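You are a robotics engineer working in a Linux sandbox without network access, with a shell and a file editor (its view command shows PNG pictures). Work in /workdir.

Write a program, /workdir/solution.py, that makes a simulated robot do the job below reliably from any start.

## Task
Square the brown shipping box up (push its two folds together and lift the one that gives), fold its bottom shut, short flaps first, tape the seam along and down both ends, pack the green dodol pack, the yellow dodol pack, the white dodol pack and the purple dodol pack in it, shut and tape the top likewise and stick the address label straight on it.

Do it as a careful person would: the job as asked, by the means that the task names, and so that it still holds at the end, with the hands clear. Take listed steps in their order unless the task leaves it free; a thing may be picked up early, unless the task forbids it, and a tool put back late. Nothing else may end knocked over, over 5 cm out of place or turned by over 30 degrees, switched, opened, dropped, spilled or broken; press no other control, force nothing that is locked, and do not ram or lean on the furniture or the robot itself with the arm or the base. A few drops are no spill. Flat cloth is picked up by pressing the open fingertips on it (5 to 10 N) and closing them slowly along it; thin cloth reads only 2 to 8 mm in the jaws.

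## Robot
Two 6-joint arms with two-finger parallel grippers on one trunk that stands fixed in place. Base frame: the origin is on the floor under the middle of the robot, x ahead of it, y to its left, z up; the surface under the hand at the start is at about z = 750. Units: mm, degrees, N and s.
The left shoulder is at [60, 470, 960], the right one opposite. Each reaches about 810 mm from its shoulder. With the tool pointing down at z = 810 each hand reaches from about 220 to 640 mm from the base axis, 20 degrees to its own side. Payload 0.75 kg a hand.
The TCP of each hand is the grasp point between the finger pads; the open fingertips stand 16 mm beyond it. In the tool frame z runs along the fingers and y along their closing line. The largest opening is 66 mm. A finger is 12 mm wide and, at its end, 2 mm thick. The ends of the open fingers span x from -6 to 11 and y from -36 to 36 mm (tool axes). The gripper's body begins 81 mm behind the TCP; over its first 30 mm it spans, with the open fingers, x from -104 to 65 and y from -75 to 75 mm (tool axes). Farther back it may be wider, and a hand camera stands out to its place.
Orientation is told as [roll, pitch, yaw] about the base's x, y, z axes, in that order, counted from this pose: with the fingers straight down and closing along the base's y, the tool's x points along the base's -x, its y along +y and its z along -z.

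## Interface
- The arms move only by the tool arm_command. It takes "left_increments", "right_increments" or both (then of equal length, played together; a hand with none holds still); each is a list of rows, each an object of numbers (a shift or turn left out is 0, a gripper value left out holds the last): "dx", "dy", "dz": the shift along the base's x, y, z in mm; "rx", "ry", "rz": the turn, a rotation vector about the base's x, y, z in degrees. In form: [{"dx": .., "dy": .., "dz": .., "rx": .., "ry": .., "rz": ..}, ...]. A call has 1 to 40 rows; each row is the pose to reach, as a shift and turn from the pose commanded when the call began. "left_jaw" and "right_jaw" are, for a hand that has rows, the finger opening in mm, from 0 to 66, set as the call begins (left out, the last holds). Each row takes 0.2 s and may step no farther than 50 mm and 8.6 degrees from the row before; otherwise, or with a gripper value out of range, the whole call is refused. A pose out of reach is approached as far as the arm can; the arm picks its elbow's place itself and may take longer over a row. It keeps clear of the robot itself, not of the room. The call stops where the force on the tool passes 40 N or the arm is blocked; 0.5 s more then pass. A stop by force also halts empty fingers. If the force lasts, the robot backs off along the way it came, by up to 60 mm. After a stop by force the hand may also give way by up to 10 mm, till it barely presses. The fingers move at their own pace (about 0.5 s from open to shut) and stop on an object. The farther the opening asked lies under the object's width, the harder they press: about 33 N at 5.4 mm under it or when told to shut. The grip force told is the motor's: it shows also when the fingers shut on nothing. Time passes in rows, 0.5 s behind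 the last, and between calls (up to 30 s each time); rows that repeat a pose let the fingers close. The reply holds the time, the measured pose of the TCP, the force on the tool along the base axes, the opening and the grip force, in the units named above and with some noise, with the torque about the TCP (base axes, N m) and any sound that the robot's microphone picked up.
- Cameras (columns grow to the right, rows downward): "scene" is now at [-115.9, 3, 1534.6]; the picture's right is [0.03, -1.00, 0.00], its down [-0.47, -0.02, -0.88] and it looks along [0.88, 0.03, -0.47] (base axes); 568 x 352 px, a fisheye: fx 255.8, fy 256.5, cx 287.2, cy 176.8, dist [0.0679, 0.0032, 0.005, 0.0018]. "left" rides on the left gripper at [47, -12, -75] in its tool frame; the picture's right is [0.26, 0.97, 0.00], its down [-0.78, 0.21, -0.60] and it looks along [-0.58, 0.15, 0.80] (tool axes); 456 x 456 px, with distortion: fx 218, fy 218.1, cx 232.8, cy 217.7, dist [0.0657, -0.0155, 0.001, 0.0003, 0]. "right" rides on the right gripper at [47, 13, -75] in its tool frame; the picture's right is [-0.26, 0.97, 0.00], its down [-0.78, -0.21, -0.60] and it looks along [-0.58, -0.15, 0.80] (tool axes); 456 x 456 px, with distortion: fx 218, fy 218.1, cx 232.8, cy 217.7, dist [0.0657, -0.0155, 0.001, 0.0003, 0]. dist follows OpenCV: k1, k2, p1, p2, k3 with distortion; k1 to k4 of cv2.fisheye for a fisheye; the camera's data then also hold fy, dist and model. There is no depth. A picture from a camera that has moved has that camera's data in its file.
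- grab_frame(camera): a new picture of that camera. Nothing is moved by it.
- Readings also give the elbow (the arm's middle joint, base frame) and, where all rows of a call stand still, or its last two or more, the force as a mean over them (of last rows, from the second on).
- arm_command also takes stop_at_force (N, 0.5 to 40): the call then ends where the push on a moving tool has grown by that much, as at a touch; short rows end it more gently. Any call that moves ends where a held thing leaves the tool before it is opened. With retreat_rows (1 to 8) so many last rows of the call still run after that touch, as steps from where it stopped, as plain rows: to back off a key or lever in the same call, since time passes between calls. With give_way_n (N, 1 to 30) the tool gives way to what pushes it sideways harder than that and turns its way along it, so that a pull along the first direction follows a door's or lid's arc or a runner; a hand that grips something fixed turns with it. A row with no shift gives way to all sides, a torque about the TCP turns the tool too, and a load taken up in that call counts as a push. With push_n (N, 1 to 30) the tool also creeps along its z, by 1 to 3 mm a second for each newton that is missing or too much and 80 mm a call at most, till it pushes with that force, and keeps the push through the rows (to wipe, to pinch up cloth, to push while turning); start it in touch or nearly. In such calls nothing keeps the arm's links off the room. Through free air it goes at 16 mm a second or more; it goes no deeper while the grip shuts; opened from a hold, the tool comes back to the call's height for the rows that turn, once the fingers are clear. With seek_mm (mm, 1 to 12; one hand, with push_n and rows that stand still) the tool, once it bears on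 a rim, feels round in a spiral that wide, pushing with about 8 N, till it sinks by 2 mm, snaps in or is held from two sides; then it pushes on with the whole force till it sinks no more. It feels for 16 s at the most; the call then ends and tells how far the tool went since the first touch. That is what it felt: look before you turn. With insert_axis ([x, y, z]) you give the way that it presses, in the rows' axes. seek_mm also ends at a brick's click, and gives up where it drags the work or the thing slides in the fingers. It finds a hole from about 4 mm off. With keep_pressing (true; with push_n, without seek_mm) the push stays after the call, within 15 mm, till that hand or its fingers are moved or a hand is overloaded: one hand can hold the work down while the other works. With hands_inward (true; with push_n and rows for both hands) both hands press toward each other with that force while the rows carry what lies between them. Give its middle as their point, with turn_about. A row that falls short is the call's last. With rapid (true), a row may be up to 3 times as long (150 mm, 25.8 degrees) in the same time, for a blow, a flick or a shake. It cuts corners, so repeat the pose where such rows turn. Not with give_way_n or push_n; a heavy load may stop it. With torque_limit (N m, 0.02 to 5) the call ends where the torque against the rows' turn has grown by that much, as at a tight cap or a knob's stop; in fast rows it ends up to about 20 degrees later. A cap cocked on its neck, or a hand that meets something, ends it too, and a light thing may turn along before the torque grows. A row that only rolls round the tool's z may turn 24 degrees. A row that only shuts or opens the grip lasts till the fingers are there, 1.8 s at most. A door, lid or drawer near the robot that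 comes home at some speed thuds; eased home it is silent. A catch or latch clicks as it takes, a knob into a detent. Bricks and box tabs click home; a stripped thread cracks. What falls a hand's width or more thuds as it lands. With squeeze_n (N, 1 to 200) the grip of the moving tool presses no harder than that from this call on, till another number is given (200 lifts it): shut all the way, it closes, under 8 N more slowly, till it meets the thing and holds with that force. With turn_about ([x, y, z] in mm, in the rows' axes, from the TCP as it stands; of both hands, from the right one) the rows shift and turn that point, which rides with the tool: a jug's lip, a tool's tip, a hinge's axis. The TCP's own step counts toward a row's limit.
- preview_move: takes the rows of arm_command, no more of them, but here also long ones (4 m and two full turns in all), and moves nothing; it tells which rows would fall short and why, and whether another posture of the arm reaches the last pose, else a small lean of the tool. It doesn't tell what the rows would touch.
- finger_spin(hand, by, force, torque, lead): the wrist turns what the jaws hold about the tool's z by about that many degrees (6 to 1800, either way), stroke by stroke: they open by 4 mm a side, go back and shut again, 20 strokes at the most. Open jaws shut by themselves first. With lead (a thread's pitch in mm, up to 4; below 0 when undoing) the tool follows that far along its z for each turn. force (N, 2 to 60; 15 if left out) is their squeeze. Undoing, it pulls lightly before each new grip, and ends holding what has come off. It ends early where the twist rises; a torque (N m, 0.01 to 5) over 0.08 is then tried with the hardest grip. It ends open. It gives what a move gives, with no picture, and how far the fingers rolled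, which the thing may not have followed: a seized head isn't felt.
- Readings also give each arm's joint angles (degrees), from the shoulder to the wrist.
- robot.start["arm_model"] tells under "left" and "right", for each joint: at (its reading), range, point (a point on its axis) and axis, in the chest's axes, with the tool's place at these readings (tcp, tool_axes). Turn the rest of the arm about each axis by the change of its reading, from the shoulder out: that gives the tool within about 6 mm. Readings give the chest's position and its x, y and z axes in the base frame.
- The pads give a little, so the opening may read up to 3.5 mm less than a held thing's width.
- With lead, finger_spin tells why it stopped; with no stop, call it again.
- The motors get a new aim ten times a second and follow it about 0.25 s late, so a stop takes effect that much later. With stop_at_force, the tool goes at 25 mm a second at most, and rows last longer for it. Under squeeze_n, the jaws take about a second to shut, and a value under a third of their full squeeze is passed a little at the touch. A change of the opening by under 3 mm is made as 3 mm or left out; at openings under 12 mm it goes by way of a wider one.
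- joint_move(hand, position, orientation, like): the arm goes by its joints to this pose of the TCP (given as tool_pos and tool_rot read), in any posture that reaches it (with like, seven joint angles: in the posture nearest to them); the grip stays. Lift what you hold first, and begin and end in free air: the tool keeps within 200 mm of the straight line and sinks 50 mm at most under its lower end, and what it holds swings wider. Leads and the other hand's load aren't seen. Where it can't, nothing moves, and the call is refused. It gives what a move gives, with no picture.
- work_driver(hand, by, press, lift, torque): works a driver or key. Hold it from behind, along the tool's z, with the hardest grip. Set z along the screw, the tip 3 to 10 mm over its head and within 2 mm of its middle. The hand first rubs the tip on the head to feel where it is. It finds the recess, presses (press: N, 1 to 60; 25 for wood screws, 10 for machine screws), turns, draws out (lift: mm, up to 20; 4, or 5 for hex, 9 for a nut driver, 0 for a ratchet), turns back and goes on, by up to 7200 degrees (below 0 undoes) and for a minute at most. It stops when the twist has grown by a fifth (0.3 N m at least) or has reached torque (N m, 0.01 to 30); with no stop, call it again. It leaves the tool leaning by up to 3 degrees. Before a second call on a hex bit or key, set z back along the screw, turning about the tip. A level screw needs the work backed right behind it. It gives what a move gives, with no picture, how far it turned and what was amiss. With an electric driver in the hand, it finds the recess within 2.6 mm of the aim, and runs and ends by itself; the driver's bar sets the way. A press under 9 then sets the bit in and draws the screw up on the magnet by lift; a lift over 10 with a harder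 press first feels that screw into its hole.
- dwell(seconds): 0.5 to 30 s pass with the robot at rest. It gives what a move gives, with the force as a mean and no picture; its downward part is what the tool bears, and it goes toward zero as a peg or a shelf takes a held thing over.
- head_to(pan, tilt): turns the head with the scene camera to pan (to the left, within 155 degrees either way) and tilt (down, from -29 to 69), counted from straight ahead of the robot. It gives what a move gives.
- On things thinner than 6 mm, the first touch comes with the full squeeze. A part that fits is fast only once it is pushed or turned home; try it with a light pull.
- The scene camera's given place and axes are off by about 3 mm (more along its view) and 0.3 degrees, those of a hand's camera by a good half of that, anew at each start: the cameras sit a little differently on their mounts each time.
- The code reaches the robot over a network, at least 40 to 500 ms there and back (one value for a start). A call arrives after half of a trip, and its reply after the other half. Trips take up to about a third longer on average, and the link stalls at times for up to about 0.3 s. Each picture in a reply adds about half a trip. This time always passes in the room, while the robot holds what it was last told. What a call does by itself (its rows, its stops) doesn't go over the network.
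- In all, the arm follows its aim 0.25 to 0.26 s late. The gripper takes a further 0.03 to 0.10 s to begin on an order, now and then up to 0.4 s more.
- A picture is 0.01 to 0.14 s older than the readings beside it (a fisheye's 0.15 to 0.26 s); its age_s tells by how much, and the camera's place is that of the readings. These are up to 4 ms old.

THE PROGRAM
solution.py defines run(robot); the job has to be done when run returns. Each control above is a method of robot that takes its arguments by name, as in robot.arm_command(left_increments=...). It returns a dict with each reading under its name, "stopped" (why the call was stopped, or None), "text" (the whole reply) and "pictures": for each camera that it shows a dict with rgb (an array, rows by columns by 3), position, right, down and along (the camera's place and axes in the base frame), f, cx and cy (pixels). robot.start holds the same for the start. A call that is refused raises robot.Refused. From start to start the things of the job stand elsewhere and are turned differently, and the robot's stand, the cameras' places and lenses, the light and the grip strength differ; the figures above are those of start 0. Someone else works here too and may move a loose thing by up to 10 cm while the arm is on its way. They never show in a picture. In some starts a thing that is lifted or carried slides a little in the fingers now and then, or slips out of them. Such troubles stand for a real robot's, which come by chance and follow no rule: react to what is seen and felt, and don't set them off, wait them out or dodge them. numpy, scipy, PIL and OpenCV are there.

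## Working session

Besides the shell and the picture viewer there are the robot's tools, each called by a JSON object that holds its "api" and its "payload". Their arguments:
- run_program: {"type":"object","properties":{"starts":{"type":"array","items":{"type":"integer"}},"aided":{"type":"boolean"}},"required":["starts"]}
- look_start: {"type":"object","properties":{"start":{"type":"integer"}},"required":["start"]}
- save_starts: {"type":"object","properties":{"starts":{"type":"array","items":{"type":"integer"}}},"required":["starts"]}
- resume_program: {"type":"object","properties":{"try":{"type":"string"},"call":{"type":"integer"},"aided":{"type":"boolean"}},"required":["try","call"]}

Start 0 reads:
time_s: 0.0
left_tool_pos: [317.9, 157.1, 1044.8]
left_tool_rot: [0.6, 0.4, -0.1]
left_wrist_force: [-0.2, 0.6, 0.0]
left_torque: [0.0, 0.0, 0.0]
left_gripper_width: 66.1
left_finger_force: 0.1
left_joint angles: [50.5, 9.5, 0.0, 80.8, 0.0, 90.4, 50.4]
left_elbow: [128.9, 387.0, 1246.1]
right_tool_pos: [371.4, -192.0, 1029.7]
right_tool_rot: [-0.5, 0.4, 0.1]
right_wrist_force: [0.1, 0.3, 0.6]
right_torque: [0.02, 0.01, 0.0]
right_gripper_width: 66.1
right_finger_force: 0.1
right_joint angles: [41.8, 11.9, 0.0, 80.4, 0.0, 88.4, 41.6]
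right_elbow: [148.9, -389.9, 1241.1]
chest position: [-0.2, -0.1, 960.1]
chest axes: [[1.0, 0.0, 0.0], [0.0, 1.0, 0.0], [0.0, 0.0, 1.0]]
head pan, tilt: [1.9, 28.1]
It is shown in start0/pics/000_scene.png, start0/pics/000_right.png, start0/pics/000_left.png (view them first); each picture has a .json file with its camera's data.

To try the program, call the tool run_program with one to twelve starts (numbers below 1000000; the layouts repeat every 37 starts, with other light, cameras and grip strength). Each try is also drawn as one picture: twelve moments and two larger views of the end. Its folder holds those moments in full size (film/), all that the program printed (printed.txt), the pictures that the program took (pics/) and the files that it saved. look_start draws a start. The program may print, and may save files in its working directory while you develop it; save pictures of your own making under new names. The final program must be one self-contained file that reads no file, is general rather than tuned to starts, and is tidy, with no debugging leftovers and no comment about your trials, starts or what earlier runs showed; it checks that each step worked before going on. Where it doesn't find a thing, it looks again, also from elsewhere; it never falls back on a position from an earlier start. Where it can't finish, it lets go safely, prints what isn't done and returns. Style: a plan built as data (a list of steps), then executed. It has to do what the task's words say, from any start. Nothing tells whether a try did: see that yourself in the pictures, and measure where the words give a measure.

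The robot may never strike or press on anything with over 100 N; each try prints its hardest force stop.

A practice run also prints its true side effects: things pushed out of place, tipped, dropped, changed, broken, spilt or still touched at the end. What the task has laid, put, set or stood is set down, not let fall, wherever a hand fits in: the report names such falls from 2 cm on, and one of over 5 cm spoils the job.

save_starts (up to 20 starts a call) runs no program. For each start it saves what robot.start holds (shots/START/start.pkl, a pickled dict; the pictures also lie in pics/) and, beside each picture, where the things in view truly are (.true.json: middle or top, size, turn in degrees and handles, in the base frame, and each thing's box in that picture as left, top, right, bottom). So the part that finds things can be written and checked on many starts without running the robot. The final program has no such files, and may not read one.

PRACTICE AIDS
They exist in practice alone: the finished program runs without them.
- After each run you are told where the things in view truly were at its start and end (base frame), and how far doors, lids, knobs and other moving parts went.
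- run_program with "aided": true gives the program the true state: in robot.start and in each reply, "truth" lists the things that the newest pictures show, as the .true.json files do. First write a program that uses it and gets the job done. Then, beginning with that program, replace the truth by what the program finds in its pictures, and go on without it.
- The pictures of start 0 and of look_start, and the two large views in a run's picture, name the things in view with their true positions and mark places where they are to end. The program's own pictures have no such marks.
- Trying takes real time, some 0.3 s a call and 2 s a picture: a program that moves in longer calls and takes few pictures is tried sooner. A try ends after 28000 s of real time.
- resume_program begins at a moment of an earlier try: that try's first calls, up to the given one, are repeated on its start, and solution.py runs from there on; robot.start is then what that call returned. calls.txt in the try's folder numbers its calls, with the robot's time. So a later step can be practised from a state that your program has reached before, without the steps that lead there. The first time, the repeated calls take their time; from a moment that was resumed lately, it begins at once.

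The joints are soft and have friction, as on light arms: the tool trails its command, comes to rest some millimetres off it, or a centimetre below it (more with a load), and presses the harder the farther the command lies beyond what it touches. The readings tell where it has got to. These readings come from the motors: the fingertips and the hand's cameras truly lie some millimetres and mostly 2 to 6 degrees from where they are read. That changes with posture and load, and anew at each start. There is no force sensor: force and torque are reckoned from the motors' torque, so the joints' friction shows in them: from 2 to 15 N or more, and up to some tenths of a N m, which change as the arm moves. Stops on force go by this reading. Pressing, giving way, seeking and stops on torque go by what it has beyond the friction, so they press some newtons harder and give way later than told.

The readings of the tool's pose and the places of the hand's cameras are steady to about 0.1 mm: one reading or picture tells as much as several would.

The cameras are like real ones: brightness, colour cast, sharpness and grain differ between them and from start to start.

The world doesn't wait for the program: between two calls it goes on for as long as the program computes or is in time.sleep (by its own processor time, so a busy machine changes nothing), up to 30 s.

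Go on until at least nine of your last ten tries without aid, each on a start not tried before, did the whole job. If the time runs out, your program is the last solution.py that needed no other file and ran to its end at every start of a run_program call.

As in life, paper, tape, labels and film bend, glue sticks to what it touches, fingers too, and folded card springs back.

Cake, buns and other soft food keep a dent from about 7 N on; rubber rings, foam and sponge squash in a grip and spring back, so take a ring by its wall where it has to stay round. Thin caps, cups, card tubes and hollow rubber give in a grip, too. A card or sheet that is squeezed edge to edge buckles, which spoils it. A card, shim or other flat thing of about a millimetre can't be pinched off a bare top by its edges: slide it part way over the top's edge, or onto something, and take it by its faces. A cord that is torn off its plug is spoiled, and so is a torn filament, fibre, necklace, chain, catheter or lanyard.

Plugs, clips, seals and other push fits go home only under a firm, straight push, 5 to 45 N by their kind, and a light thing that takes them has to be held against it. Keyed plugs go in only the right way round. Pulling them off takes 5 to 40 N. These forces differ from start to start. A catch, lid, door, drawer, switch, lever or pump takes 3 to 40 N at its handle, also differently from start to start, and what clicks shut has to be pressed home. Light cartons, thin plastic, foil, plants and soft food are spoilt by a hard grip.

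```bash
cd /workdir; ls -laR . | head -50; nproc; free -g; python3 -V
```

```text
.:
total 16
drwxr-xr-x  4 agent agent 4096 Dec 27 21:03 .
drwxr-xr-x 22 root  root  4096 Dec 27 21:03 ..
drwxr-xr-x  2 agent agent 4096 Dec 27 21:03 pics
drwxr-xr-x  3 agent agent 4096 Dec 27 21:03 start0

./pics:
total 8
drwxr-xr-x 2 agent agent 4096 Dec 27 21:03 .
drwxr-xr-x 4 agent agent 4096 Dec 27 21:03 ..

./start0:
total 12
drwxr-xr-x 3 agent agent 4096 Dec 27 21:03 .
drwxr-xr-x 4 agent agent 4096 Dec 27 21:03 ..
drwxr-xr-x 2 agent agent 4096 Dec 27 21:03 pics

./start0/pics:
total 868
drwxr-xr-x 2 agent agent   4096 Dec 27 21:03 .
drwxr-xr-x 3 agent agent   4096 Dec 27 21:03 ..
-rw-r--r-- 1 agent agent    273 Jan  1  1970 000_left.json
-rw-r--r-- 1 agent agent 289802 Jan  1  1970 000_left.png
-rw-r--r-- 1 agent agent    274 Jan  1  1970 000_right.json
-rw-r--r-- 1 agent agent 292158 Jan  1  1970 000_right.png
-rw-r--r-- 1 agent agent    269 Jan  1  1970 000_scene.json
-rw-r--r-- 1 agent agent 280117 Jan  1  1970 000_scene.png
2
               total        used        free      shared  buff/cache   available
Mem:               3           0           3           0           0           3
Swap:              0           0           0
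Python 3.13.15
```

View /workdir/start0/pics/000_scene.png

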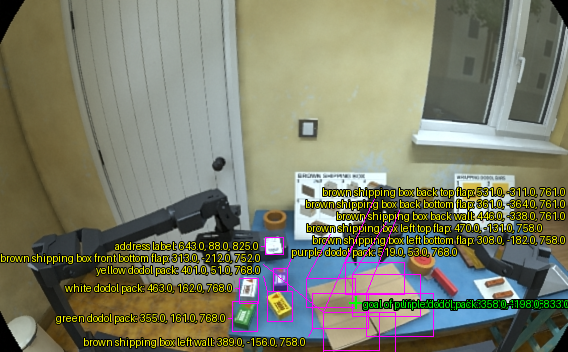

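View /workdir/start0/pics/000_right.png

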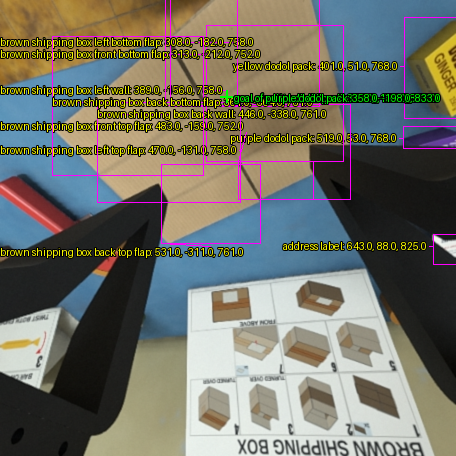

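View /workdir/start0/pics/000_left.png

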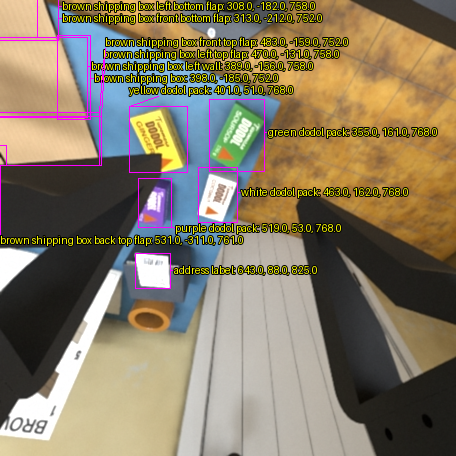

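{"api": "save_starts", "payload": {"starts": [0,1,2,3,4,5,6,7,8,9,10,11,12,13,14,15,16,17,18,19]}}

```text
shots/0: start.pkl, pics/000_scene.true.json, pics/000_right.true.json, pics/000_left.true.json
shots/1: start.pkl, pics/000_scene.true.json, pics/000_right.true.json, pics/000_left.true.json
shots/2: start.pkl, pics/000_scene.true.json, pics/000_right.true.json, pics/000_left.true.json
shots/3: start.pkl, pics/000_scene.true.json, pics/000_right.true.json, pics/000_left.true.json
shots/4: start.pkl, pics/000_scene.true.json, pics/000_right.true.json, pics/000_left.true.json
shots/5: start.pkl, pics/000_scene.true.json, pics/000_right.true.json, pics/000_left.true.json
shots/6: start.pkl, pics/000_scene.true.json, pics/000_right.true.json, pics/000_left.true.json
shots/7: start.pkl, pics/000_scene.true.json, pics/000_right.true.json, pics/000_left.true.json
shots/8: start.pkl, pics/000_scene.true.json, pics/000_right.true.json, pics/000_left.true.json
shots/9: start.pkl, pics/000_scene.true.json, pics/000_right.true.json, pics/000_left.true.json
shots/10: start.pkl, pics/000_scene.true.json, pics/000_right.true.json, pics/000_left.true.json
shots/11: start.pkl, pics/000_scene.true.json, pics/000_right.true.json, pics/000_left.true.json
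shots/12: start.pkl, pics/000_scene.true.json, pics/000_right.true.json, pics/000_left.true.json
shots/13: start.pkl, pics/000_scene.true.json, pics/000_right.true.json, pics/000_left.true.json
shots/14: start.pkl, pics/000_scene.true.json, pics/000_right.true.json, pics/000_left.true.json
shots/15: start.pkl, pics/000_scene.true.json, pics/000_right.true.json, pics/000_left.true.json
shots/16: start.pkl, pics/000_scene.true.json, pics/000_right.true.json, pics/000_left.true.json
shots/17: start.pkl, pics/000_scene.true.json, pics/000_right.true.json, pics/000_left.true.json
shots/18: start.pkl, pics/000_scene.true.json, pics/000_right.true.json, pics/000_left.true.json
shots/19: start.pkl, pics/000_scene.true.json, pics/000_right.true.json, pics/000_left.true.json
```

```bash
cd /workdir; cat start0/pics/*.json; pip list 2>/dev/null
```

```text
{"position": [271.1, 143.5, 1120.2], "right": [-0.2547, 0.9669, 0.0119], "down": [0.7799, 0.1981, 0.5936], "along": [0.5717, 0.1604, -0.8046], "f": 218.0, "cx": 232.8, "cy": 217.7, "fy": 218.1, "dist": [0.0657, -0.0155, 0.001, 0.0003, 0], "model": "radial", "age_s": 0.091}{"position": [324.4, -179.3, 1105.3], "right": [0.2545, 0.967, -0.0098], "down": [0.7806, -0.1994, 0.5925], "along": [0.571, -0.1584, -0.8056], "f": 218.0, "cx": 232.8, "cy": 217.7, "fy": 218.1, "dist": [0.0657, -0.0155, 0.001, 0.0003, 0], "model": "radial", "age_s": 0.085}{"position": [-115.9, 3.0, 1534.6], "right": [0.0323, -0.9995, 0.0], "down": [-0.4713, -0.0152, -0.8819], "along": [0.8814, 0.0285, -0.4715], "f": 255.8, "cx": 287.2, "cy": 176.8, "fy": 256.5, "dist": [0.0679, 0.0032, 0.005, 0.0018], "model": "fisheye", "age_s": 0.206}
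```

{"api": "save_starts", "payload": {"starts": [20,21,22,23,24,25,26,27,28,29,30,31,32,33,34,35,36]}}

```text
shots/20: start.pkl, pics/000_scene.true.json, pics/000_right.true.json, pics/000_left.true.json
shots/21: start.pkl, pics/000_scene.true.json, pics/000_right.true.json, pics/000_left.true.json
shots/22: start.pkl, pics/000_scene.true.json, pics/000_right.true.json, pics/000_left.true.json
shots/23: start.pkl, pics/000_scene.true.json, pics/000_right.true.json, pics/000_left.true.json
shots/24: start.pkl, pics/000_scene.true.json, pics/000_right.true.json, pics/000_left.true.json
shots/25: start.pkl, pics/000_scene.true.json, pics/000_right.true.json, pics/000_left.true.json
shots/26: start.pkl, pics/000_scene.true.json, pics/000_right.true.json, pics/000_left.true.json
shots/27: start.pkl, pics/000_scene.true.json, pics/000_right.true.json, pics/000_left.true.json
shots/28: start.pkl, pics/000_scene.true.json, pics/000_right.true.json, pics/000_left.true.json
shots/29: start.pkl, pics/000_scene.true.json, pics/000_right.true.json, pics/000_left.true.json
shots/30: start.pkl, pics/000_scene.true.json, pics/000_right.true.json, pics/000_left.true.json
shots/31: start.pkl, pics/000_scene.true.json, pics/000_right.true.json, pics/000_left.true.json
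shots/32: start.pkl, pics/000_scene.true.json, pics/000_right.true.json, pics/000_left.true.json
shots/33: start.pkl, pics/000_scene.true.json, pics/000_right.true.json, pics/000_left.true.json
shots/34: start.pkl, pics/000_scene.true.json, pics/000_right.true.json, pics/000_left.true.json
shots/35: start.pkl, pics/000_scene.true.json, pics/000_right.true.json, pics/000_left.true.json
shots/36: start.pkl, pics/000_scene.true.json, pics/000_right.true.json, pics/000_left.true.json
```

```bash
cd /workdir; ls shots/0 shots/0/pics; python3 -c "
import json
for c in ['scene','right','left']:
    d=json.load(open(f'shots/0/pics/000_{c}.true.json'))
    print(c, type(d))
    if isinstance(d,dict):
        for k,v in d.items():
            if isinstance(v,list):
                for x in v: print('  ',x)
            else: print(k,v)
    else:
        for x in d: print('  ',x)
"; python3 -c "
import pickle
d=pickle.load(open('/workdir/shots/0/start.pkl','rb'))
for k,v in d.items():
    if k=='pictures':
        for c,p in v.items(): print(c,{a:(b if a!='rgb' else b.shape) for a,b in p.items()})
    else: print(k,repr(v))
"; python3 -c "import numpy,scipy,cv2,PIL; print(numpy.__version__,scipy.__version__,cv2.__version__,PIL.__version__)"; python3 -c "import matplotlib"; which gcc g++ cc
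```

```text
shots/0:
pics
start.pkl

shots/0/pics:
000_left.json
000_left.png
000_left.true.json
000_right.json
000_right.png
000_right.true.json
000_scene.json
000_scene.png
000_scene.true.json
scene <class 'dict'>
time_s 0.0
   {'name': 'brown shipping box', 'centre': [398.0, -185.0, 752.0], 'size': [220.0, 96.0, 4.0], 'yaw': -73.0, 'tilt': 0, 'foot_top_z': [750.0, 753.0]}
   {'name': 'green dodol pack', 'centre': [355.0, 161.0, 768.0], 'size': [85.0, 48.0, 36.0], 'yaw': -10.0, 'tilt': 0, 'foot_top_z': [750.0, 786.0], 'box': [232, 301, 257, 331]}
   {'name': 'brown shipping box inside', 'top': [358.0, -198.0, 833.0], 'size': [208.0, 148.0], 'yaw': -73.0}
   {'name': 'yellow dodol pack', 'centre': [401.0, 51.0, 768.0], 'size': [85.0, 48.0, 36.0], 'yaw': 33.0, 'tilt': 0, 'foot_top_z': [750.0, 786.0], 'box': [267, 291, 292, 321]}
   {'name': 'white dodol pack', 'centre': [463.0, 162.0, 768.0], 'size': [85.0, 48.0, 36.0], 'yaw': 0.0, 'tilt': 0, 'foot_top_z': [750.0, 786.0], 'box': [239, 278, 258, 303]}
   {'name': 'purple dodol pack', 'centre': [519.0, 53.0, 768.0], 'size': [85.0, 48.0, 36.0], 'yaw': 5.0, 'tilt': 0, 'foot_top_z': [750.0, 786.0], 'box': [273, 268, 287, 291]}
   {'name': 'address label', 'centre': [643.0, 88.0, 825.0], 'size': [60.0, 90.0, 0.0], 'yaw': -78.0, 'tilt': 0, 'foot_top_z': [824.0, 826.0], 'box': [265, 237, 283, 254]}
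   {'name': 'brown shipping box left wall', 'centre': [389.0, -156.0, 758.0], 'moves': 'turns', 'axis': [-0.95, -0.3, 0.0], 'pivot': [413.0, -233.0, 759.0], 'now': 2.0, 'shut_open': [90.0, 0.0], 'box': [312, 293, 368, 328]}
   {'name': 'brown shipping box left bottom flap', 'centre': [308.0, -182.0, 758.0], 'handles': [[285.0, -216.0, 759.0]], 'moves': 'turns', 'axis': [0.3, -0.95, 0.03], 'pivot': [347.0, -170.0, 758.0], 'now': 0.0, 'shut_open': [90.0, 0.0], 'box': [323, 312, 379, 350]}
   {'name': 'brown shipping box front bottom flap', 'centre': [313.0, -212.0, 752.0], 'handles': [[272.0, -187.0, 752.0]], 'moves': 'turns', 'axis': [-0.3, 0.95, 0.0], 'pivot': [352.0, -199.0, 752.0], 'now': 0.0, 'shut_open': [90.0, 0.0], 'box': [323, 312, 395, 352]}
   {'name': 'brown shipping box left top flap', 'centre': [470.0, -131.0, 758.0], 'handles': [[501.0, -121.0, 758.0]], 'moves': 'turns', 'axis': [-0.3, 0.95, -0.03], 'pivot': [431.0, -143.0, 758.0], 'now': 0.0, 'shut_open': [90.0, 0.0], 'box': [306, 278, 355, 307]}
   {'name': 'brown shipping box front top flap', 'centre': [483.0, -159.0, 752.0], 'handles': [[514.0, -149.0, 752.0]], 'moves': 'turns', 'axis': [0.3, -0.95, 0.0], 'pivot': [444.0, -171.0, 752.0], 'now': 0.0, 'shut_open': [90.0, 0.0]}
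   {'name': 'brown shipping box back wall', 'centre': [446.0, -338.0, 761.0], 'moves': 'turns', 'axis': [-0.95, -0.3, 0.0], 'pivot': [479.0, -443.0, 759.0], 'now': 178.0, 'shut_open': [90.0, 0.0], 'box': [352, 274, 420, 316]}
   {'name': 'brown shipping box back bottom flap', 'centre': [361.0, -364.0, 761.0], 'handles': [[341.0, -408.0, 761.0]], 'moves': 'turns', 'axis': [0.3, -0.95, 0.0], 'pivot': [400.0, -352.0, 761.0], 'now': 0.0, 'shut_open': [90.0, 0.0], 'box': [366, 293, 433, 336]}
   {'name': 'brown shipping box back top flap', 'centre': [531.0, -311.0, 761.0], 'handles': [[561.0, -302.0, 761.0]], 'moves': 'turns', 'axis': [-0.3, 0.95, 0.0], 'pivot': [492.0, -323.0, 761.0], 'now': 0.0, 'shut_open': [90.0, 0.0], 'box': [345, 262, 404, 294]}
right <class 'dict'>
time_s 0.0
   {'name': 'brown shipping box', 'centre': [398.0, -185.0, 752.0], 'size': [220.0, 96.0, 4.0], 'yaw': -73.0, 'tilt': 0, 'foot_top_z': [750.0, 753.0]}
   {'name': 'green dodol pack', 'centre': [355.0, 161.0, 768.0], 'size': [85.0, 48.0, 36.0], 'yaw': -10.0, 'tilt': 0, 'foot_top_z': [750.0, 786.0]}
   {'name': 'brown shipping box inside', 'top': [358.0, -198.0, 833.0], 'size': [208.0, 148.0], 'yaw': -73.0}
   {'name': 'yellow dodol pack', 'centre': [401.0, 51.0, 768.0], 'size': [85.0, 48.0, 36.0], 'yaw': 33.0, 'tilt': 0, 'foot_top_z': [750.0, 786.0], 'box': [404, 17, 474, 118]}
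   {'name': 'white dodol pack', 'centre': [463.0, 162.0, 768.0], 'size': [85.0, 48.0, 36.0], 'yaw': 0.0, 'tilt': 0, 'foot_top_z': [750.0, 786.0]}
   {'name': 'purple dodol pack', 'centre': [519.0, 53.0, 768.0], 'size': [85.0, 48.0, 36.0], 'yaw': 5.0, 'tilt': 0, 'foot_top_z': [750.0, 786.0], 'box': [403, 126, 463, 148]}
   {'name': 'address label', 'centre': [643.0, 88.0, 825.0], 'size': [60.0, 90.0, 0.0], 'yaw': -78.0, 'tilt': 0, 'foot_top_z': [824.0, 826.0], 'box': [433, 234, 471, 264]}
   {'name': 'brown shipping box left wall', 'centre': [389.0, -156.0, 758.0], 'moves': 'turns', 'axis': [-0.95, -0.3, 0.0], 'pivot': [413.0, -233.0, 759.0], 'now': 2.0, 'shut_open': [90.0, 0.0], 'box': [206, 25, 343, 161]}
   {'name': 'brown shipping box left bottom flap', 'centre': [308.0, -182.0, 758.0], 'handles': [[285.0, -216.0, 759.0]], 'moves': 'turns', 'axis': [0.3, -0.95, 0.03], 'pivot': [347.0, -170.0, 758.0], 'now': 0.0, 'shut_open': [90.0, 0.0], 'box': [170, -21, 319, 106]}
   {'name': 'brown shipping box front bottom flap', 'centre': [313.0, -212.0, 752.0], 'handles': [[272.0, -187.0, 752.0]], 'moves': 'turns', 'axis': [-0.3, 0.95, 0.0], 'pivot': [352.0, -199.0, 752.0], 'now': 0.0, 'shut_open': [90.0, 0.0], 'box': [165, -20, 237, 105]}
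   {'name': 'brown shipping box left top flap', 'centre': [470.0, -131.0, 758.0], 'handles': [[501.0, -121.0, 758.0]], 'moves': 'turns', 'axis': [-0.3, 0.95, -0.03], 'pivot': [431.0, -143.0, 758.0], 'now': 0.0, 'shut_open': [90.0, 0.0], 'box': [240, 104, 350, 199]}
   {'name': 'brown shipping box front top flap', 'centre': [483.0, -159.0, 752.0], 'handles': [[514.0, -149.0, 752.0]], 'moves': 'turns', 'axis': [0.3, -0.95, 0.0], 'pivot': [444.0, -171.0, 752.0], 'now': 0.0, 'shut_open': [90.0, 0.0], 'box': [238, 161, 313, 199]}
   {'name': 'brown shipping box back wall', 'centre': [446.0, -338.0, 761.0], 'moves': 'turns', 'axis': [-0.95, -0.3, 0.0], 'pivot': [479.0, -443.0, 759.0], 'now': 178.0, 'shut_open': [90.0, 0.0], 'box': [97, 102, 240, 202]}
   {'name': 'brown shipping box back bottom flap', 'centre': [361.0, -364.0, 761.0], 'handles': [[341.0, -408.0, 761.0]], 'moves': 'turns', 'axis': [0.3, -0.95, 0.0], 'pivot': [400.0, -352.0, 761.0], 'now': 0.0, 'shut_open': [90.0, 0.0], 'box': [52, 36, 203, 175]}
   {'name': 'brown shipping box back top flap', 'centre': [531.0, -311.0, 761.0], 'handles': [[561.0, -302.0, 761.0]], 'moves': 'turns', 'axis': [-0.3, 0.95, 0.0], 'pivot': [492.0, -323.0, 761.0], 'now': 0.0, 'shut_open': [90.0, 0.0], 'box': [161, 164, 260, 243]}
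left <class 'dict'>
time_s 0.0
   {'name': 'brown shipping box', 'centre': [398.0, -185.0, 752.0], 'size': [220.0, 96.0, 4.0], 'yaw': -73.0, 'tilt': 0, 'foot_top_z': [750.0, 753.0], 'box': [57, 35, 90, 119]}
   {'name': 'green dodol pack', 'centre': [355.0, 161.0, 768.0], 'size': [85.0, 48.0, 36.0], 'yaw': -10.0, 'tilt': 0, 'foot_top_z': [750.0, 786.0], 'box': [209, 99, 264, 171]}
   {'name': 'brown shipping box inside', 'top': [358.0, -198.0, 833.0], 'size': [208.0, 148.0], 'yaw': -73.0}
   {'name': 'yellow dodol pack', 'centre': [401.0, 51.0, 768.0], 'size': [85.0, 48.0, 36.0], 'yaw': 33.0, 'tilt': 0, 'foot_top_z': [750.0, 786.0], 'box': [129, 106, 187, 172]}
   {'name': 'white dodol pack', 'centre': [463.0, 162.0, 768.0], 'size': [85.0, 48.0, 36.0], 'yaw': 0.0, 'tilt': 0, 'foot_top_z': [750.0, 786.0], 'box': [198, 167, 237, 222]}
   {'name': 'purple dodol pack', 'centre': [519.0, 53.0, 768.0], 'size': [85.0, 48.0, 36.0], 'yaw': 5.0, 'tilt': 0, 'foot_top_z': [750.0, 786.0], 'box': [138, 178, 171, 227]}
   {'name': 'address label', 'centre': [643.0, 88.0, 825.0], 'size': [60.0, 90.0, 0.0], 'yaw': -78.0, 'tilt': 0, 'foot_top_z': [824.0, 826.0], 'box': [135, 253, 170, 288]}
   {'name': 'brown shipping box left wall', 'centre': [389.0, -156.0, 758.0], 'moves': 'turns', 'axis': [-0.95, -0.3, 0.0], 'pivot': [413.0, -233.0, 759.0], 'now': 2.0, 'shut_open': [90.0, 0.0], 'box': [-8, 37, 87, 117]}
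   {'name': 'brown shipping box left bottom flap', 'centre': [308.0, -182.0, 758.0], 'handles': [[285.0, -216.0, 759.0]], 'moves': 'turns', 'axis': [0.3, -0.95, 0.03], 'pivot': [347.0, -170.0, 758.0], 'now': 0.0, 'shut_open': [90.0, 0.0], 'box': [-8, -23, 58, 40]}
   {'name': 'brown shipping box front bottom flap', 'centre': [313.0, -212.0, 752.0], 'handles': [[272.0, -187.0, 752.0]], 'moves': 'turns', 'axis': [-0.3, 0.95, 0.0], 'pivot': [352.0, -199.0, 752.0], 'now': 0.0, 'shut_open': [90.0, 0.0], 'box': [37, -23, 58, 37]}
   {'name': 'brown shipping box left top flap', 'centre': [470.0, -131.0, 758.0], 'handles': [[501.0, -121.0, 758.0]], 'moves': 'turns', 'axis': [-0.3, 0.95, -0.03], 'pivot': [431.0, -143.0, 758.0], 'now': 0.0, 'shut_open': [90.0, 0.0], 'box': [-6, 112, 99, 165]}
   {'name': 'brown shipping box front top flap', 'centre': [483.0, -159.0, 752.0], 'handles': [[514.0, -149.0, 752.0]], 'moves': 'turns', 'axis': [0.3, -0.95, 0.0], 'pivot': [444.0, -171.0, 752.0], 'now': 0.0, 'shut_open': [90.0, 0.0], 'box': [-6, 116, 101, 165]}
   {'name': 'brown shipping box back wall', 'centre': [446.0, -338.0, 761.0], 'moves': 'turns', 'axis': [-0.95, -0.3, 0.0], 'pivot': [479.0, -443.0, 759.0], 'now': 178.0, 'shut_open': [90.0, 0.0]}
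   {'name': 'brown shipping box back bottom flap', 'centre': [361.0, -364.0, 761.0], 'handles': [[341.0, -408.0, 761.0]], 'moves': 'turns', 'axis': [0.3, -0.95, 0.0], 'pivot': [400.0, -352.0, 761.0], 'now': 0.0, 'shut_open': [90.0, 0.0]}
   {'name': 'brown shipping box back top flap', 'centre': [531.0, -311.0, 761.0], 'handles': [[561.0, -302.0, 761.0]], 'moves': 'turns', 'axis': [-0.3, 0.95, 0.0], 'pivot': [492.0, -323.0, 761.0], 'now': 0.0, 'shut_open': [90.0, 0.0], 'box': [-5, 145, 6, 165]}
stopped None
text 'time_s: 0.0\nleft_tool_pos: [317.9, 157.1, 1044.8]\nleft_tool_rot: [0.6, 0.4, -0.1]\nleft_wrist_force: [-0.2, 0.6, 0.0]\nleft_torque: [0.0, 0.0, 0.0]\nleft_gripper_width: 66.1\nleft_finger_force: 0.1\nleft_joint angles: [50.5, 9.5, 0.0, 80.8, 0.0, 90.4, 50.4]\nleft_elbow: [128.9, 387.0, 1246.1]\nright_tool_pos: [371.4, -192.0, 1029.7]\nright_tool_rot: [-0.5, 0.4, 0.1]\nright_wrist_force: [0.1, 0.3, 0.6]\nright_torque: [0.02, 0.01, 0.0]\nright_gripper_width: 66.1\nright_finger_force: 0.1\nright_joint angles: [41.8, 11.9, 0.0, 80.4, 0.0, 88.4, 41.6]\nright_elbow: [148.9, -389.9, 1241.1]\nchest position: [-0.2, -0.1, 960.1]\nchest axes: [[1.0, 0.0, 0.0], [0.0, 1.0, 0.0], [0.0, 0.0, 1.0]]\nhead pan, tilt: [1.9, 28.1]'
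time_s 0.0
left_tool_pos [317.9, 157.1, 1044.8]
left_tool_rot [0.6, 0.4, -0.1]
left_wrist_force [-0.2, 0.6, 0.0]
left_torque [0.0, 0.0, 0.0]
left_gripper_width 66.1
left_finger_force 0.1
left_joint angles [50.5, 9.5, 0.0, 80.8, 0.0, 90.4, 50.4]
left_elbow [128.9, 387.0, 1246.1]
right_tool_pos [371.4, -192.0, 1029.7]
right_tool_rot [-0.5, 0.4, 0.1]
right_wrist_force [0.1, 0.3, 0.6]
right_torque [0.02, 0.01, 0.0]
right_gripper_width 66.1
right_finger_force 0.1
right_joint angles [41.8, 11.9, 0.0, 80.4, 0.0, 88.4, 41.6]
right_elbow [148.9, -389.9, 1241.1]
chest position [-0.2, -0.1, 960.1]
chest axes [[1.0, 0.0, 0.0], [0.0, 1.0, 0.0], [0.0, 0.0, 1.0]]
head pan, tilt [1.9, 28.1]
scene {'position': array([-115.9,    3. , 1534.6]), 'right': array([ 0.0323, -0.9995,  0.    ]), 'down': array([-0.4713, -0.0152, -0.8819]), 'along': array([ 0.8814,  0.0285, -0.4715]), 'f': 255.8, 'cx': 287.2, 'cy': 176.8, 'fy': 256.5, 'dist': array([0.0679, 0.0032, 0.005 , 0.0018]), 'model': 'fisheye', 'age_s': 0.206, 'rgb': (352, 568, 3)}
right {'position': array([ 324.4, -179.3, 1105.3]), 'right': array([ 0.2545,  0.967 , -0.0098]), 'down': array([ 0.7806, -0.1994,  0.5925]), 'along': array([ 0.571 , -0.1584, -0.8056]), 'f': 218.0, 'cx': 232.8, 'cy': 217.7, 'fy': 218.1, 'dist': array([ 0.0657, -0.0155,  0.001 ,  0.0003,  0.    ]), 'model': 'radial', 'age_s': 0.085, 'rgb': (456, 456, 3)}
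left {'position': array([ 271.1,  143.5, 1120.2]), 'right': array([-0.2547,  0.9669,  0.0119]), 'down': array([0.7799, 0.1981, 0.5936]), 'along': array([ 0.5717,  0.1604, -0.8046]), 'f': 218.0, 'cx': 232.8, 'cy': 217.7, 'fy': 218.1, 'dist': array([ 0.0657, -0.0155,  0.001 ,  0.0003,  0.    ]), 'model': 'radial', 'age_s': 0.091, 'rgb': (456, 456, 3)}
arm_model {'left': {'at': [50.55, 9.48, 0.0, 80.84, -0.04, 90.43, 50.39], 'range': [[-175.0, 175.0], [-104.0, 70.0], [0.0, 0.0], [2.0, 178.0], [-175.0, 175.0], [-105.0, 126.0], [-175.0, 175.0]], 'point': [[60.0, 470.0, -48.0], [60.0, 470.0, 0.0], [60.0, 470.0, 0.0], [128.7, 386.5, 286.1], [255.8, 232.1, 285.0], [319.3, 154.9, 284.4], [318.5, 156.0, 179.7]], 'axis': [[0.0, 0.0, -1.0], [0.7721, 0.6355, 0.0], [0.0, 0.0, 0.0], [0.7721, 0.6355, 0.0], [-0.6354, 0.7721, 0.0056], [0.7721, 0.6355, 0.0008], [0.0077, -0.0106, 0.9999]], 'slides': [False, False, False, False, False, False, False], 'tcp': [317.9, 157.0, 84.7], 'tool_axes': [[-1.0, 0.0019, 0.0069], [0.002, 0.9999, 0.0106], [-0.0069, 0.0106, -0.9999]]}, 'right': {'at': [41.76, 11.85, 0.0, 80.44, -0.03, 88.39, 41.63], 'range': [[-175.0, 175.0], [-104.0, 70.0], [0.0, 0.0], [2.0, 178.0], [-175.0, 175.0], [-105.0, 126.0], [-175.0, 175.0]], 'point': [[60.0, -470.0, -48.1], [60.0, -470.0, 0.0], [60.0, -470.0, 0.0], [149.4, -390.1, 281.4], [298.5, -257.1, 273.4], [373.1, -190.5, 269.4], [372.2, -191.4, 164.6]], 'axis': [[0.0, 0.0, 1.0], [-0.666, 0.746, 0.0], [0.0, 0.0, 0.0], [-0.666, 0.746, 0.0], [0.7454, 0.6654, -0.04], [-0.666, 0.746, -0.0006], [-0.0084, -0.0083, -0.9999]], 'slides': [False, False, False, False, False, False, False], 'tcp': [371.5, -192.2, 69.7], 'tool_axes': [[-1.0, -0.0014, 0.0077], [-0.0014, 1.0, -0.0083], [-0.0076, -0.0083, -0.9999]]}}
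2.3.5 1.16.1 4.12.0 12.3.0Traceback (most recent call last):
  File "<string>", line 1, in <module>
    import matplotlib
ModuleNotFoundError: No module named 'matplotlib'
which: no gcc in (/usr/local/sbin:/usr/local/bin:/usr/sbin:/usr/bin:/sbin:/bin)
which: no g++ in (/usr/local/sbin:/usr/local/bin:/usr/sbin:/usr/bin:/sbin:/bin)
which: no cc in (/usr/local/sbin:/usr/local/bin:/usr/sbin:/usr/bin:/sbin:/bin)
```

```bash
cd /workdir; mkdir -p v; python3 -c "
import cv2,numpy as np
ims=[]
for s in range(12):
    im=cv2.imread(f'shots/{s}/pics/000_scene.png')
    c=im[130:,140:]
    cv2.putText(c,str(s),(5,20),0,0.7,(0,0,255),2)
    ims.append(c)
rows=[np.hstack(ims[i:i+3]) for i in range(0,12,3)]
cv2.imwrite('v/a.png',cv2.resize(np.vstack(rows),None,fx=1.4,fy=1.4,interpolation=cv2.INTER_CUBIC))
im=cv2.imread('shots/0/pics/000_scene.png')
cv2.imwrite('v/b.png',cv2.resize(im[150:,200:],None,fx=4,fy=4,interpolation=cv2.INTER_CUBIC))
im=cv2.imread('shots/0/pics/000_right.png')
cv2.imwrite('v/c.png',cv2.resize(im[::-1,::-1],None,fx=2.5,fy=2.5,interpolation=cv2.INTER_CUBIC))
"

```

```text
(no output)
```

View /workdir/v/a.png

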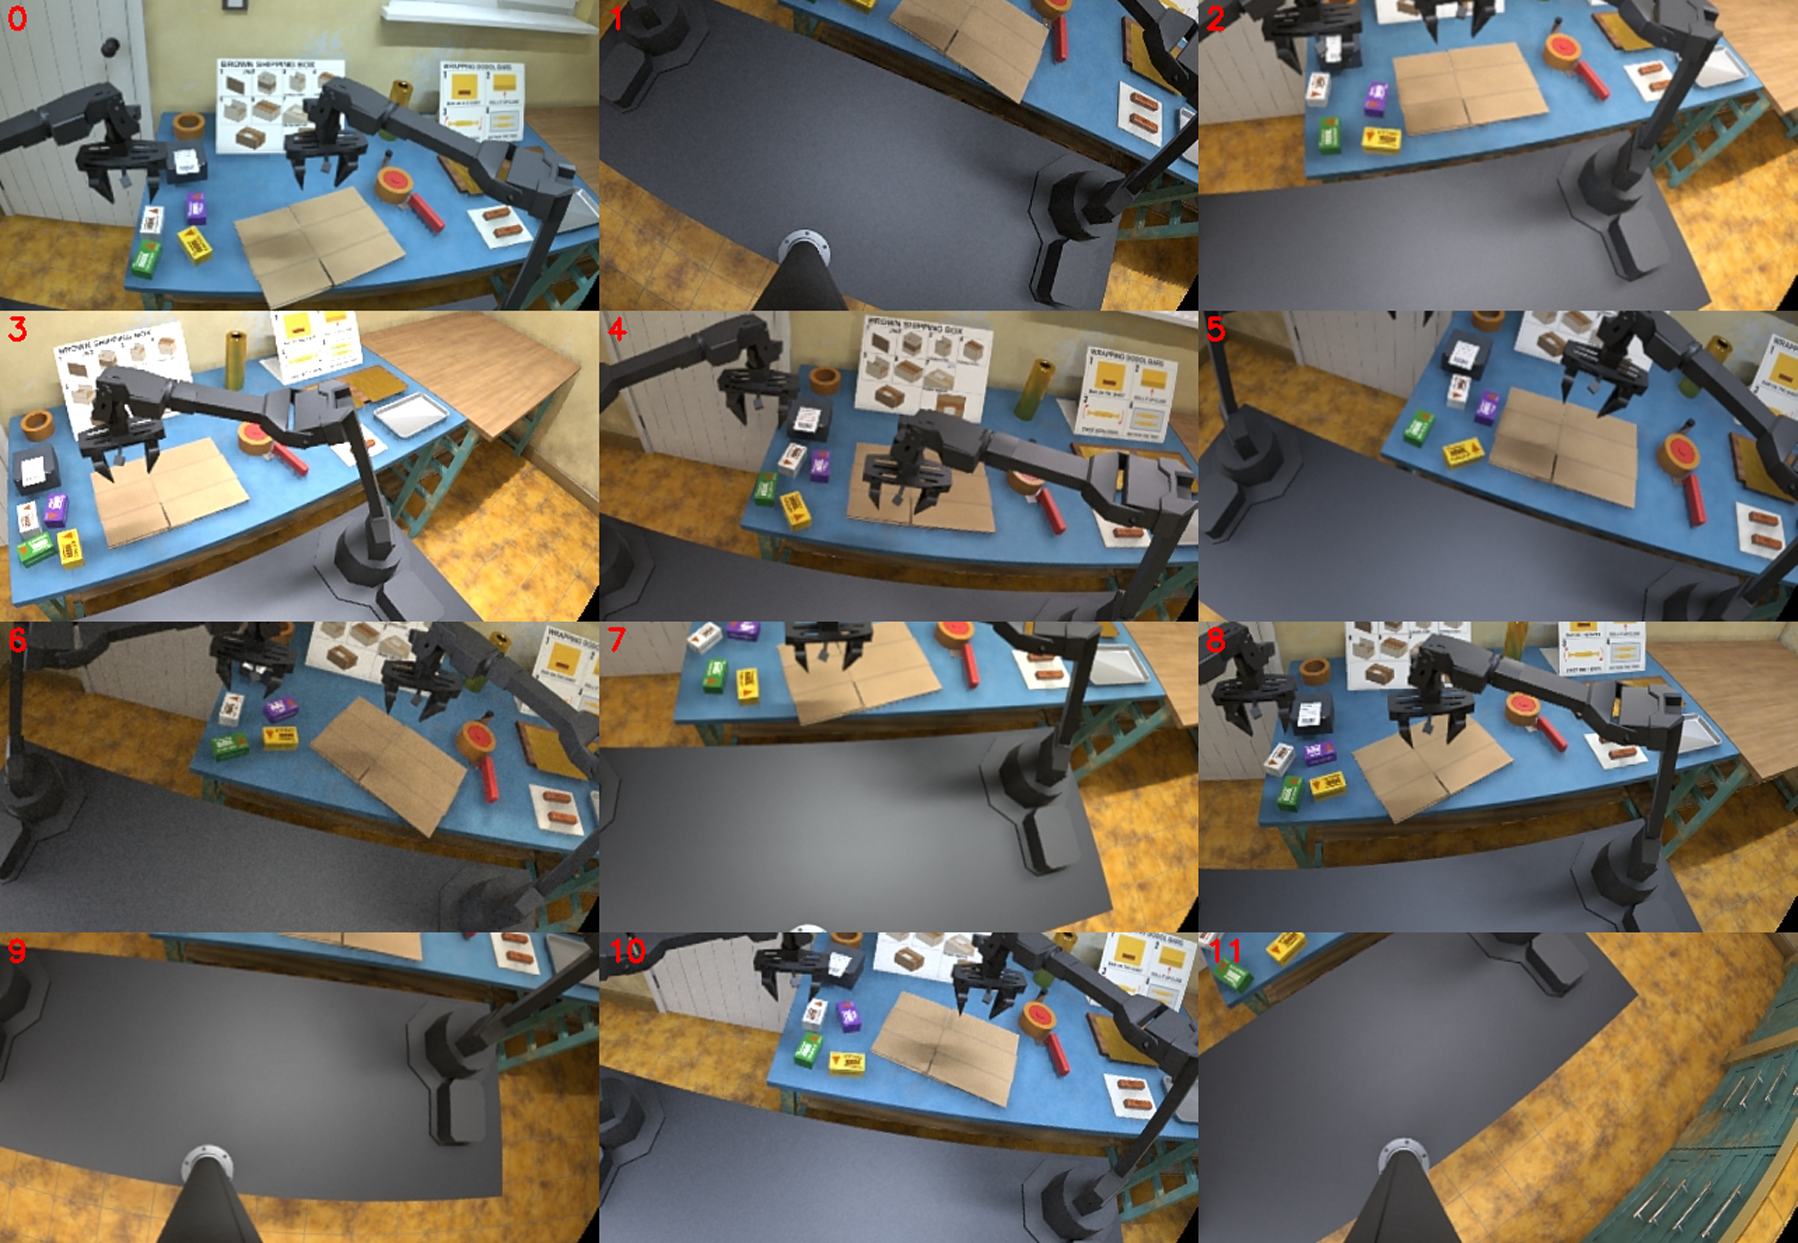

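View /workdir/v/b.png

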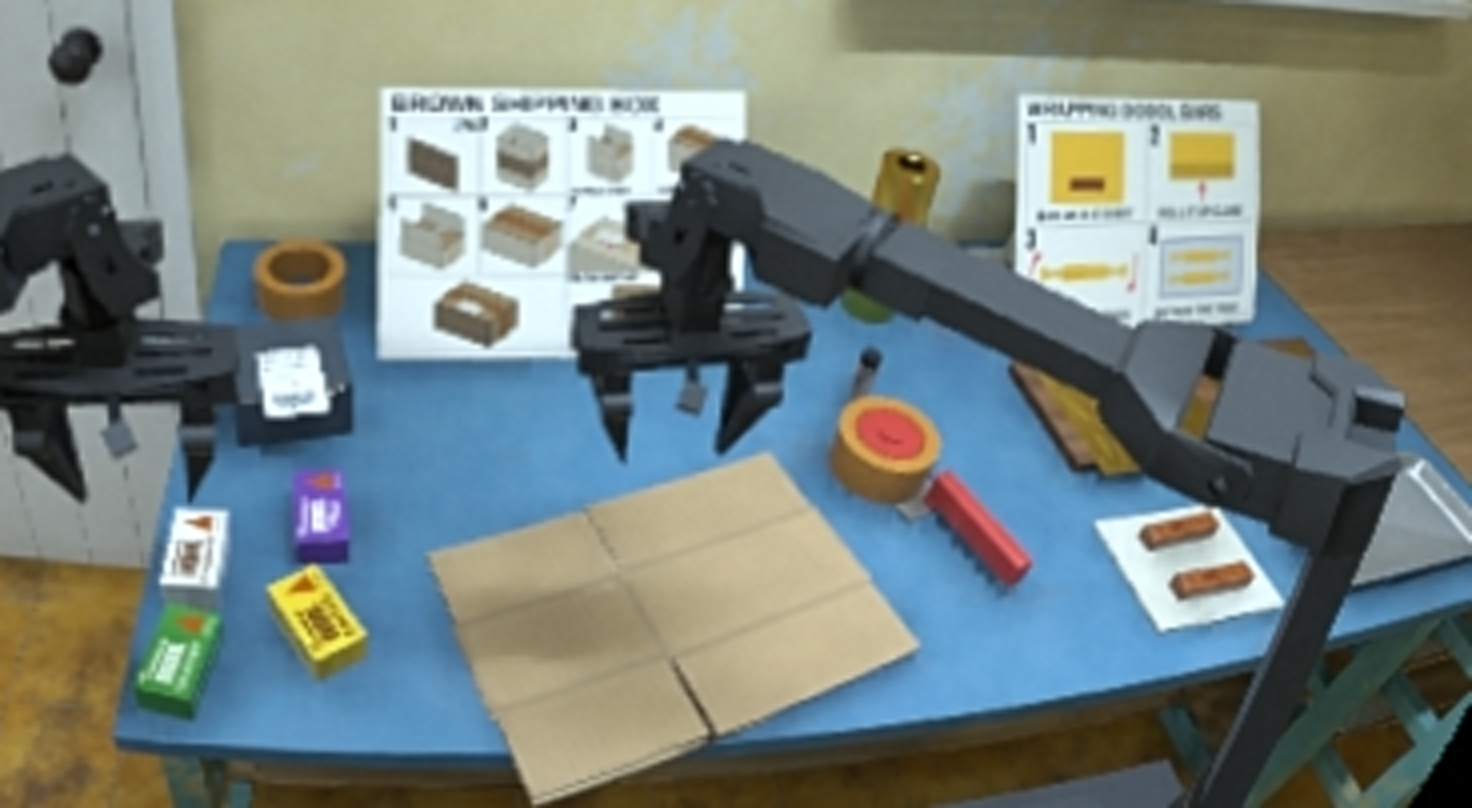

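View /workdir/v/c.png

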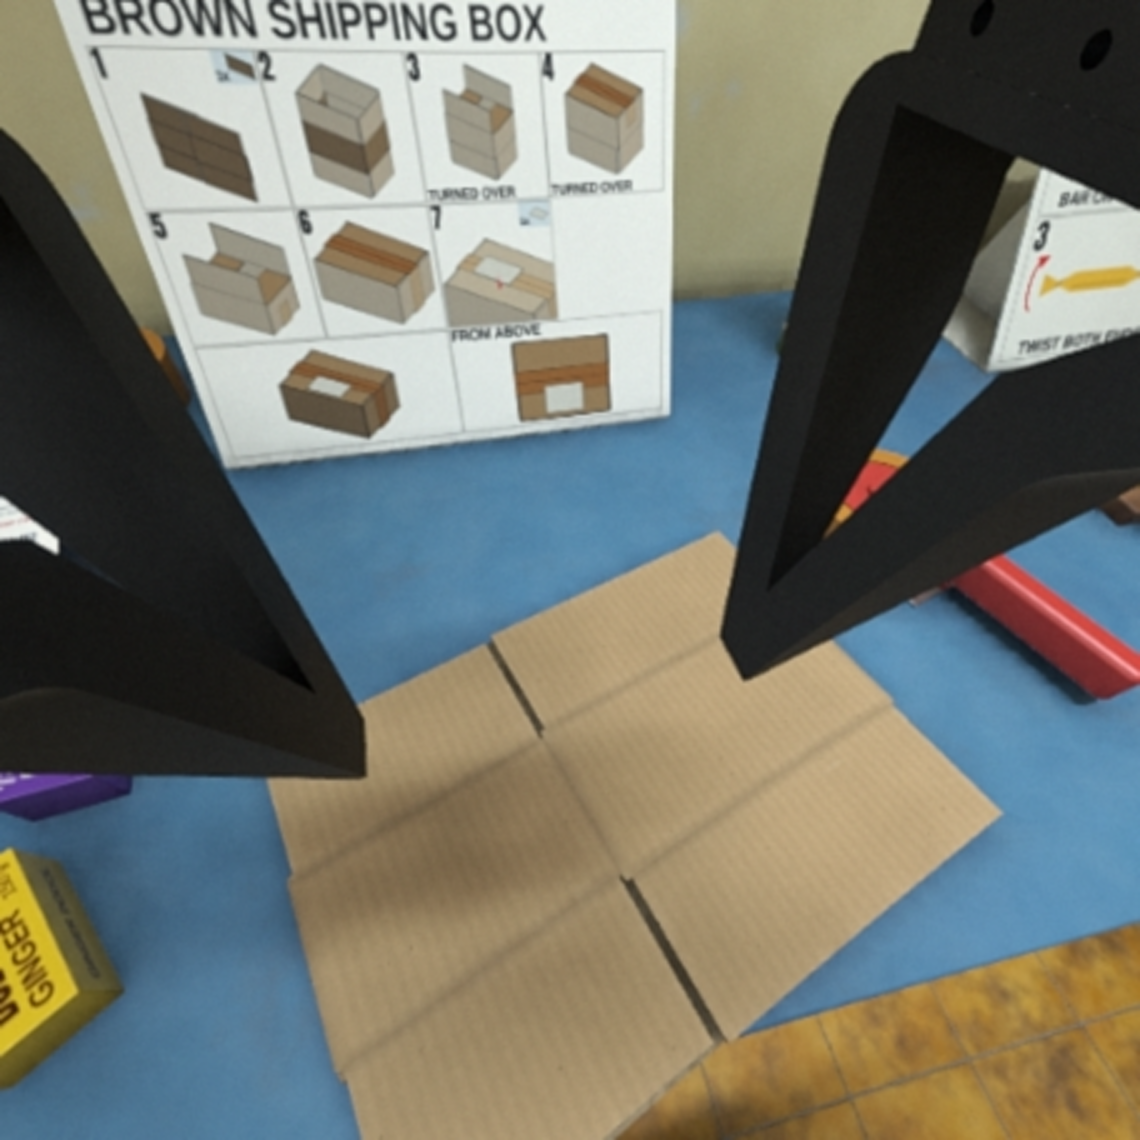

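```bash
cd /workdir; python3 -c "
import json,pickle
names=set()
for s in range(37):
    T={}
    for c in ['scene','right','left']:
        d=json.load(open(f'shots/{s}/pics/000_{c}.true.json'))
        for k,v in d.items():
            if isinstance(v,list):
                for x in v: T[x['name']]=x; names.add(x['name'])
    st=pickle.load(open(f'shots/{s}/start.pkl','rb'))
    def f(n):
        x=T.get(n)
        if not x: return 'None'
        return '%4d %4d %4d y%4d'%(*x['centre'],x['yaw'])
    print(s,'box',f('brown shipping box'),T['brown shipping box']['size'],'|',' | '.join(f(n+' dodol pack')[:9]+f(n+' dodol pack')[14:] for n in ['green','yellow','white','purple']),'| L',f('address label'), st['head pan, tilt'], st['chest position'])
print(names)
"
```

```text
0 box  398 -185  752 y -73 [220.0, 96.0, 4.0] |  355  161 y -10 |  401   51 y  33 |  463  162 y   0 |  519   53 y   5 | L  643   88  825 y -78 [1.9, 28.1] [-0.2, -0.1, 960.1]
1 box  451  -97  752 y-102 [220.0, 96.0, 4.0] |  357  235 y  -7 |  368  122 y  85 |  465  229 y 118 |  478  116 y -70 | L  629  223  825 y-113 [25.4, 65.2] [-0.1, -0.1, 960.0]
2 box  440 -198  752 y -90 [220.0, 96.0, 4.0] |  330   92 y  -3 |  297  -28 y  76 |  474  119 y 170 |  420  -30 y 162 | L  563   57  825 y -90 [-9.0, 47.9] [0.0, 0.1, 959.9]
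3 box  490  -97  752 y -90 [220.0, 96.0, 4.0] |  404  181 y 104 |  380   98 y   0 |  498  193 y   3 |  506  117 y 165 | L  613  158  825 y -90 [-23.3, 33.9] [0.0, 0.2, 960.0]
4 box  490  -97  752 y -90 [220.0, 96.0, 4.0] |  395  219 y   7 |  345  133 y-146 |  504  176 y 169 |  498   98 y   6 | L  613  158  825 y -90 [11.6, 36.4] [0.0, 0.1, 959.9]
5 box  440  -98  752 y -90 [220.0, 96.0, 4.0] |  330  192 y  -3 |  301   71 y -49 |  479  140 y-172 |  456   53 y   2 | L  563  157  825 y -90 [23.6, 47.9] [-0.1, 0.1, 960.0]Traceback (most recent call last):
  File "<string>", line 16, in <module>
    print(s,'box',f('brown shipping box'),T['brown shipping box']['size'],'|',' | '.join(f(n+' dodol pack')[:9]+f(n+' dodol pack')[14:] for n in ['green','yellow','white','purple']),'| L',f('address label'), st['head pan, tilt'], st['chest position'])
                                          ~^^^^^^^^^^^^^^^^^^^^^^
KeyError: 'brown shipping box'
```

{"api": "look_start", "payload": {"start": 3}}

```text
time_s: 0.0
left_tool_pos: [464.0, 304.9, 994.9]
left_tool_rot: [0.2, 0.7, 0.0]
left_wrist_force: [-0.5, 0.4, -0.1]
left_torque: [0.0, -0.02, -0.01]
left_gripper_width: 66.0
left_finger_force: 0.1
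left_joint angles: [22.2, 16.3, 0.0, 80.7, 0.1, 83.8, 22.1]
left_elbow: [191.3, 416.8, 1231.2]
right_tool_pos: [346.0, -75.5, 1015.1]
right_tool_rot: [-0.7, 0.4, 0.1]
right_wrist_force: [-0.4, 0.2, 0.5]
right_torque: [0.03, -0.03, -0.03]
right_gripper_width: 66.0
right_finger_force: 0.0
right_joint angles: [54.1, 27.3, 0.0, 59.8, 0.0, 93.7, 54.0]
right_elbow: [171.9, -316.1, 1199.0]
chest position: [0.0, 0.2, 960.0]
chest axes: [[1.0, 0.0004, 0.0], [-0.0004, 1.0, 0.0], [0.0, 0.0, 1.0]]
head pan, tilt: [-23.3, 33.9]
pictures: runs/003_start3/pics/000_scene.png, runs/003_start3/pics/000_right.png, runs/003_start3/pics/000_left.png
```

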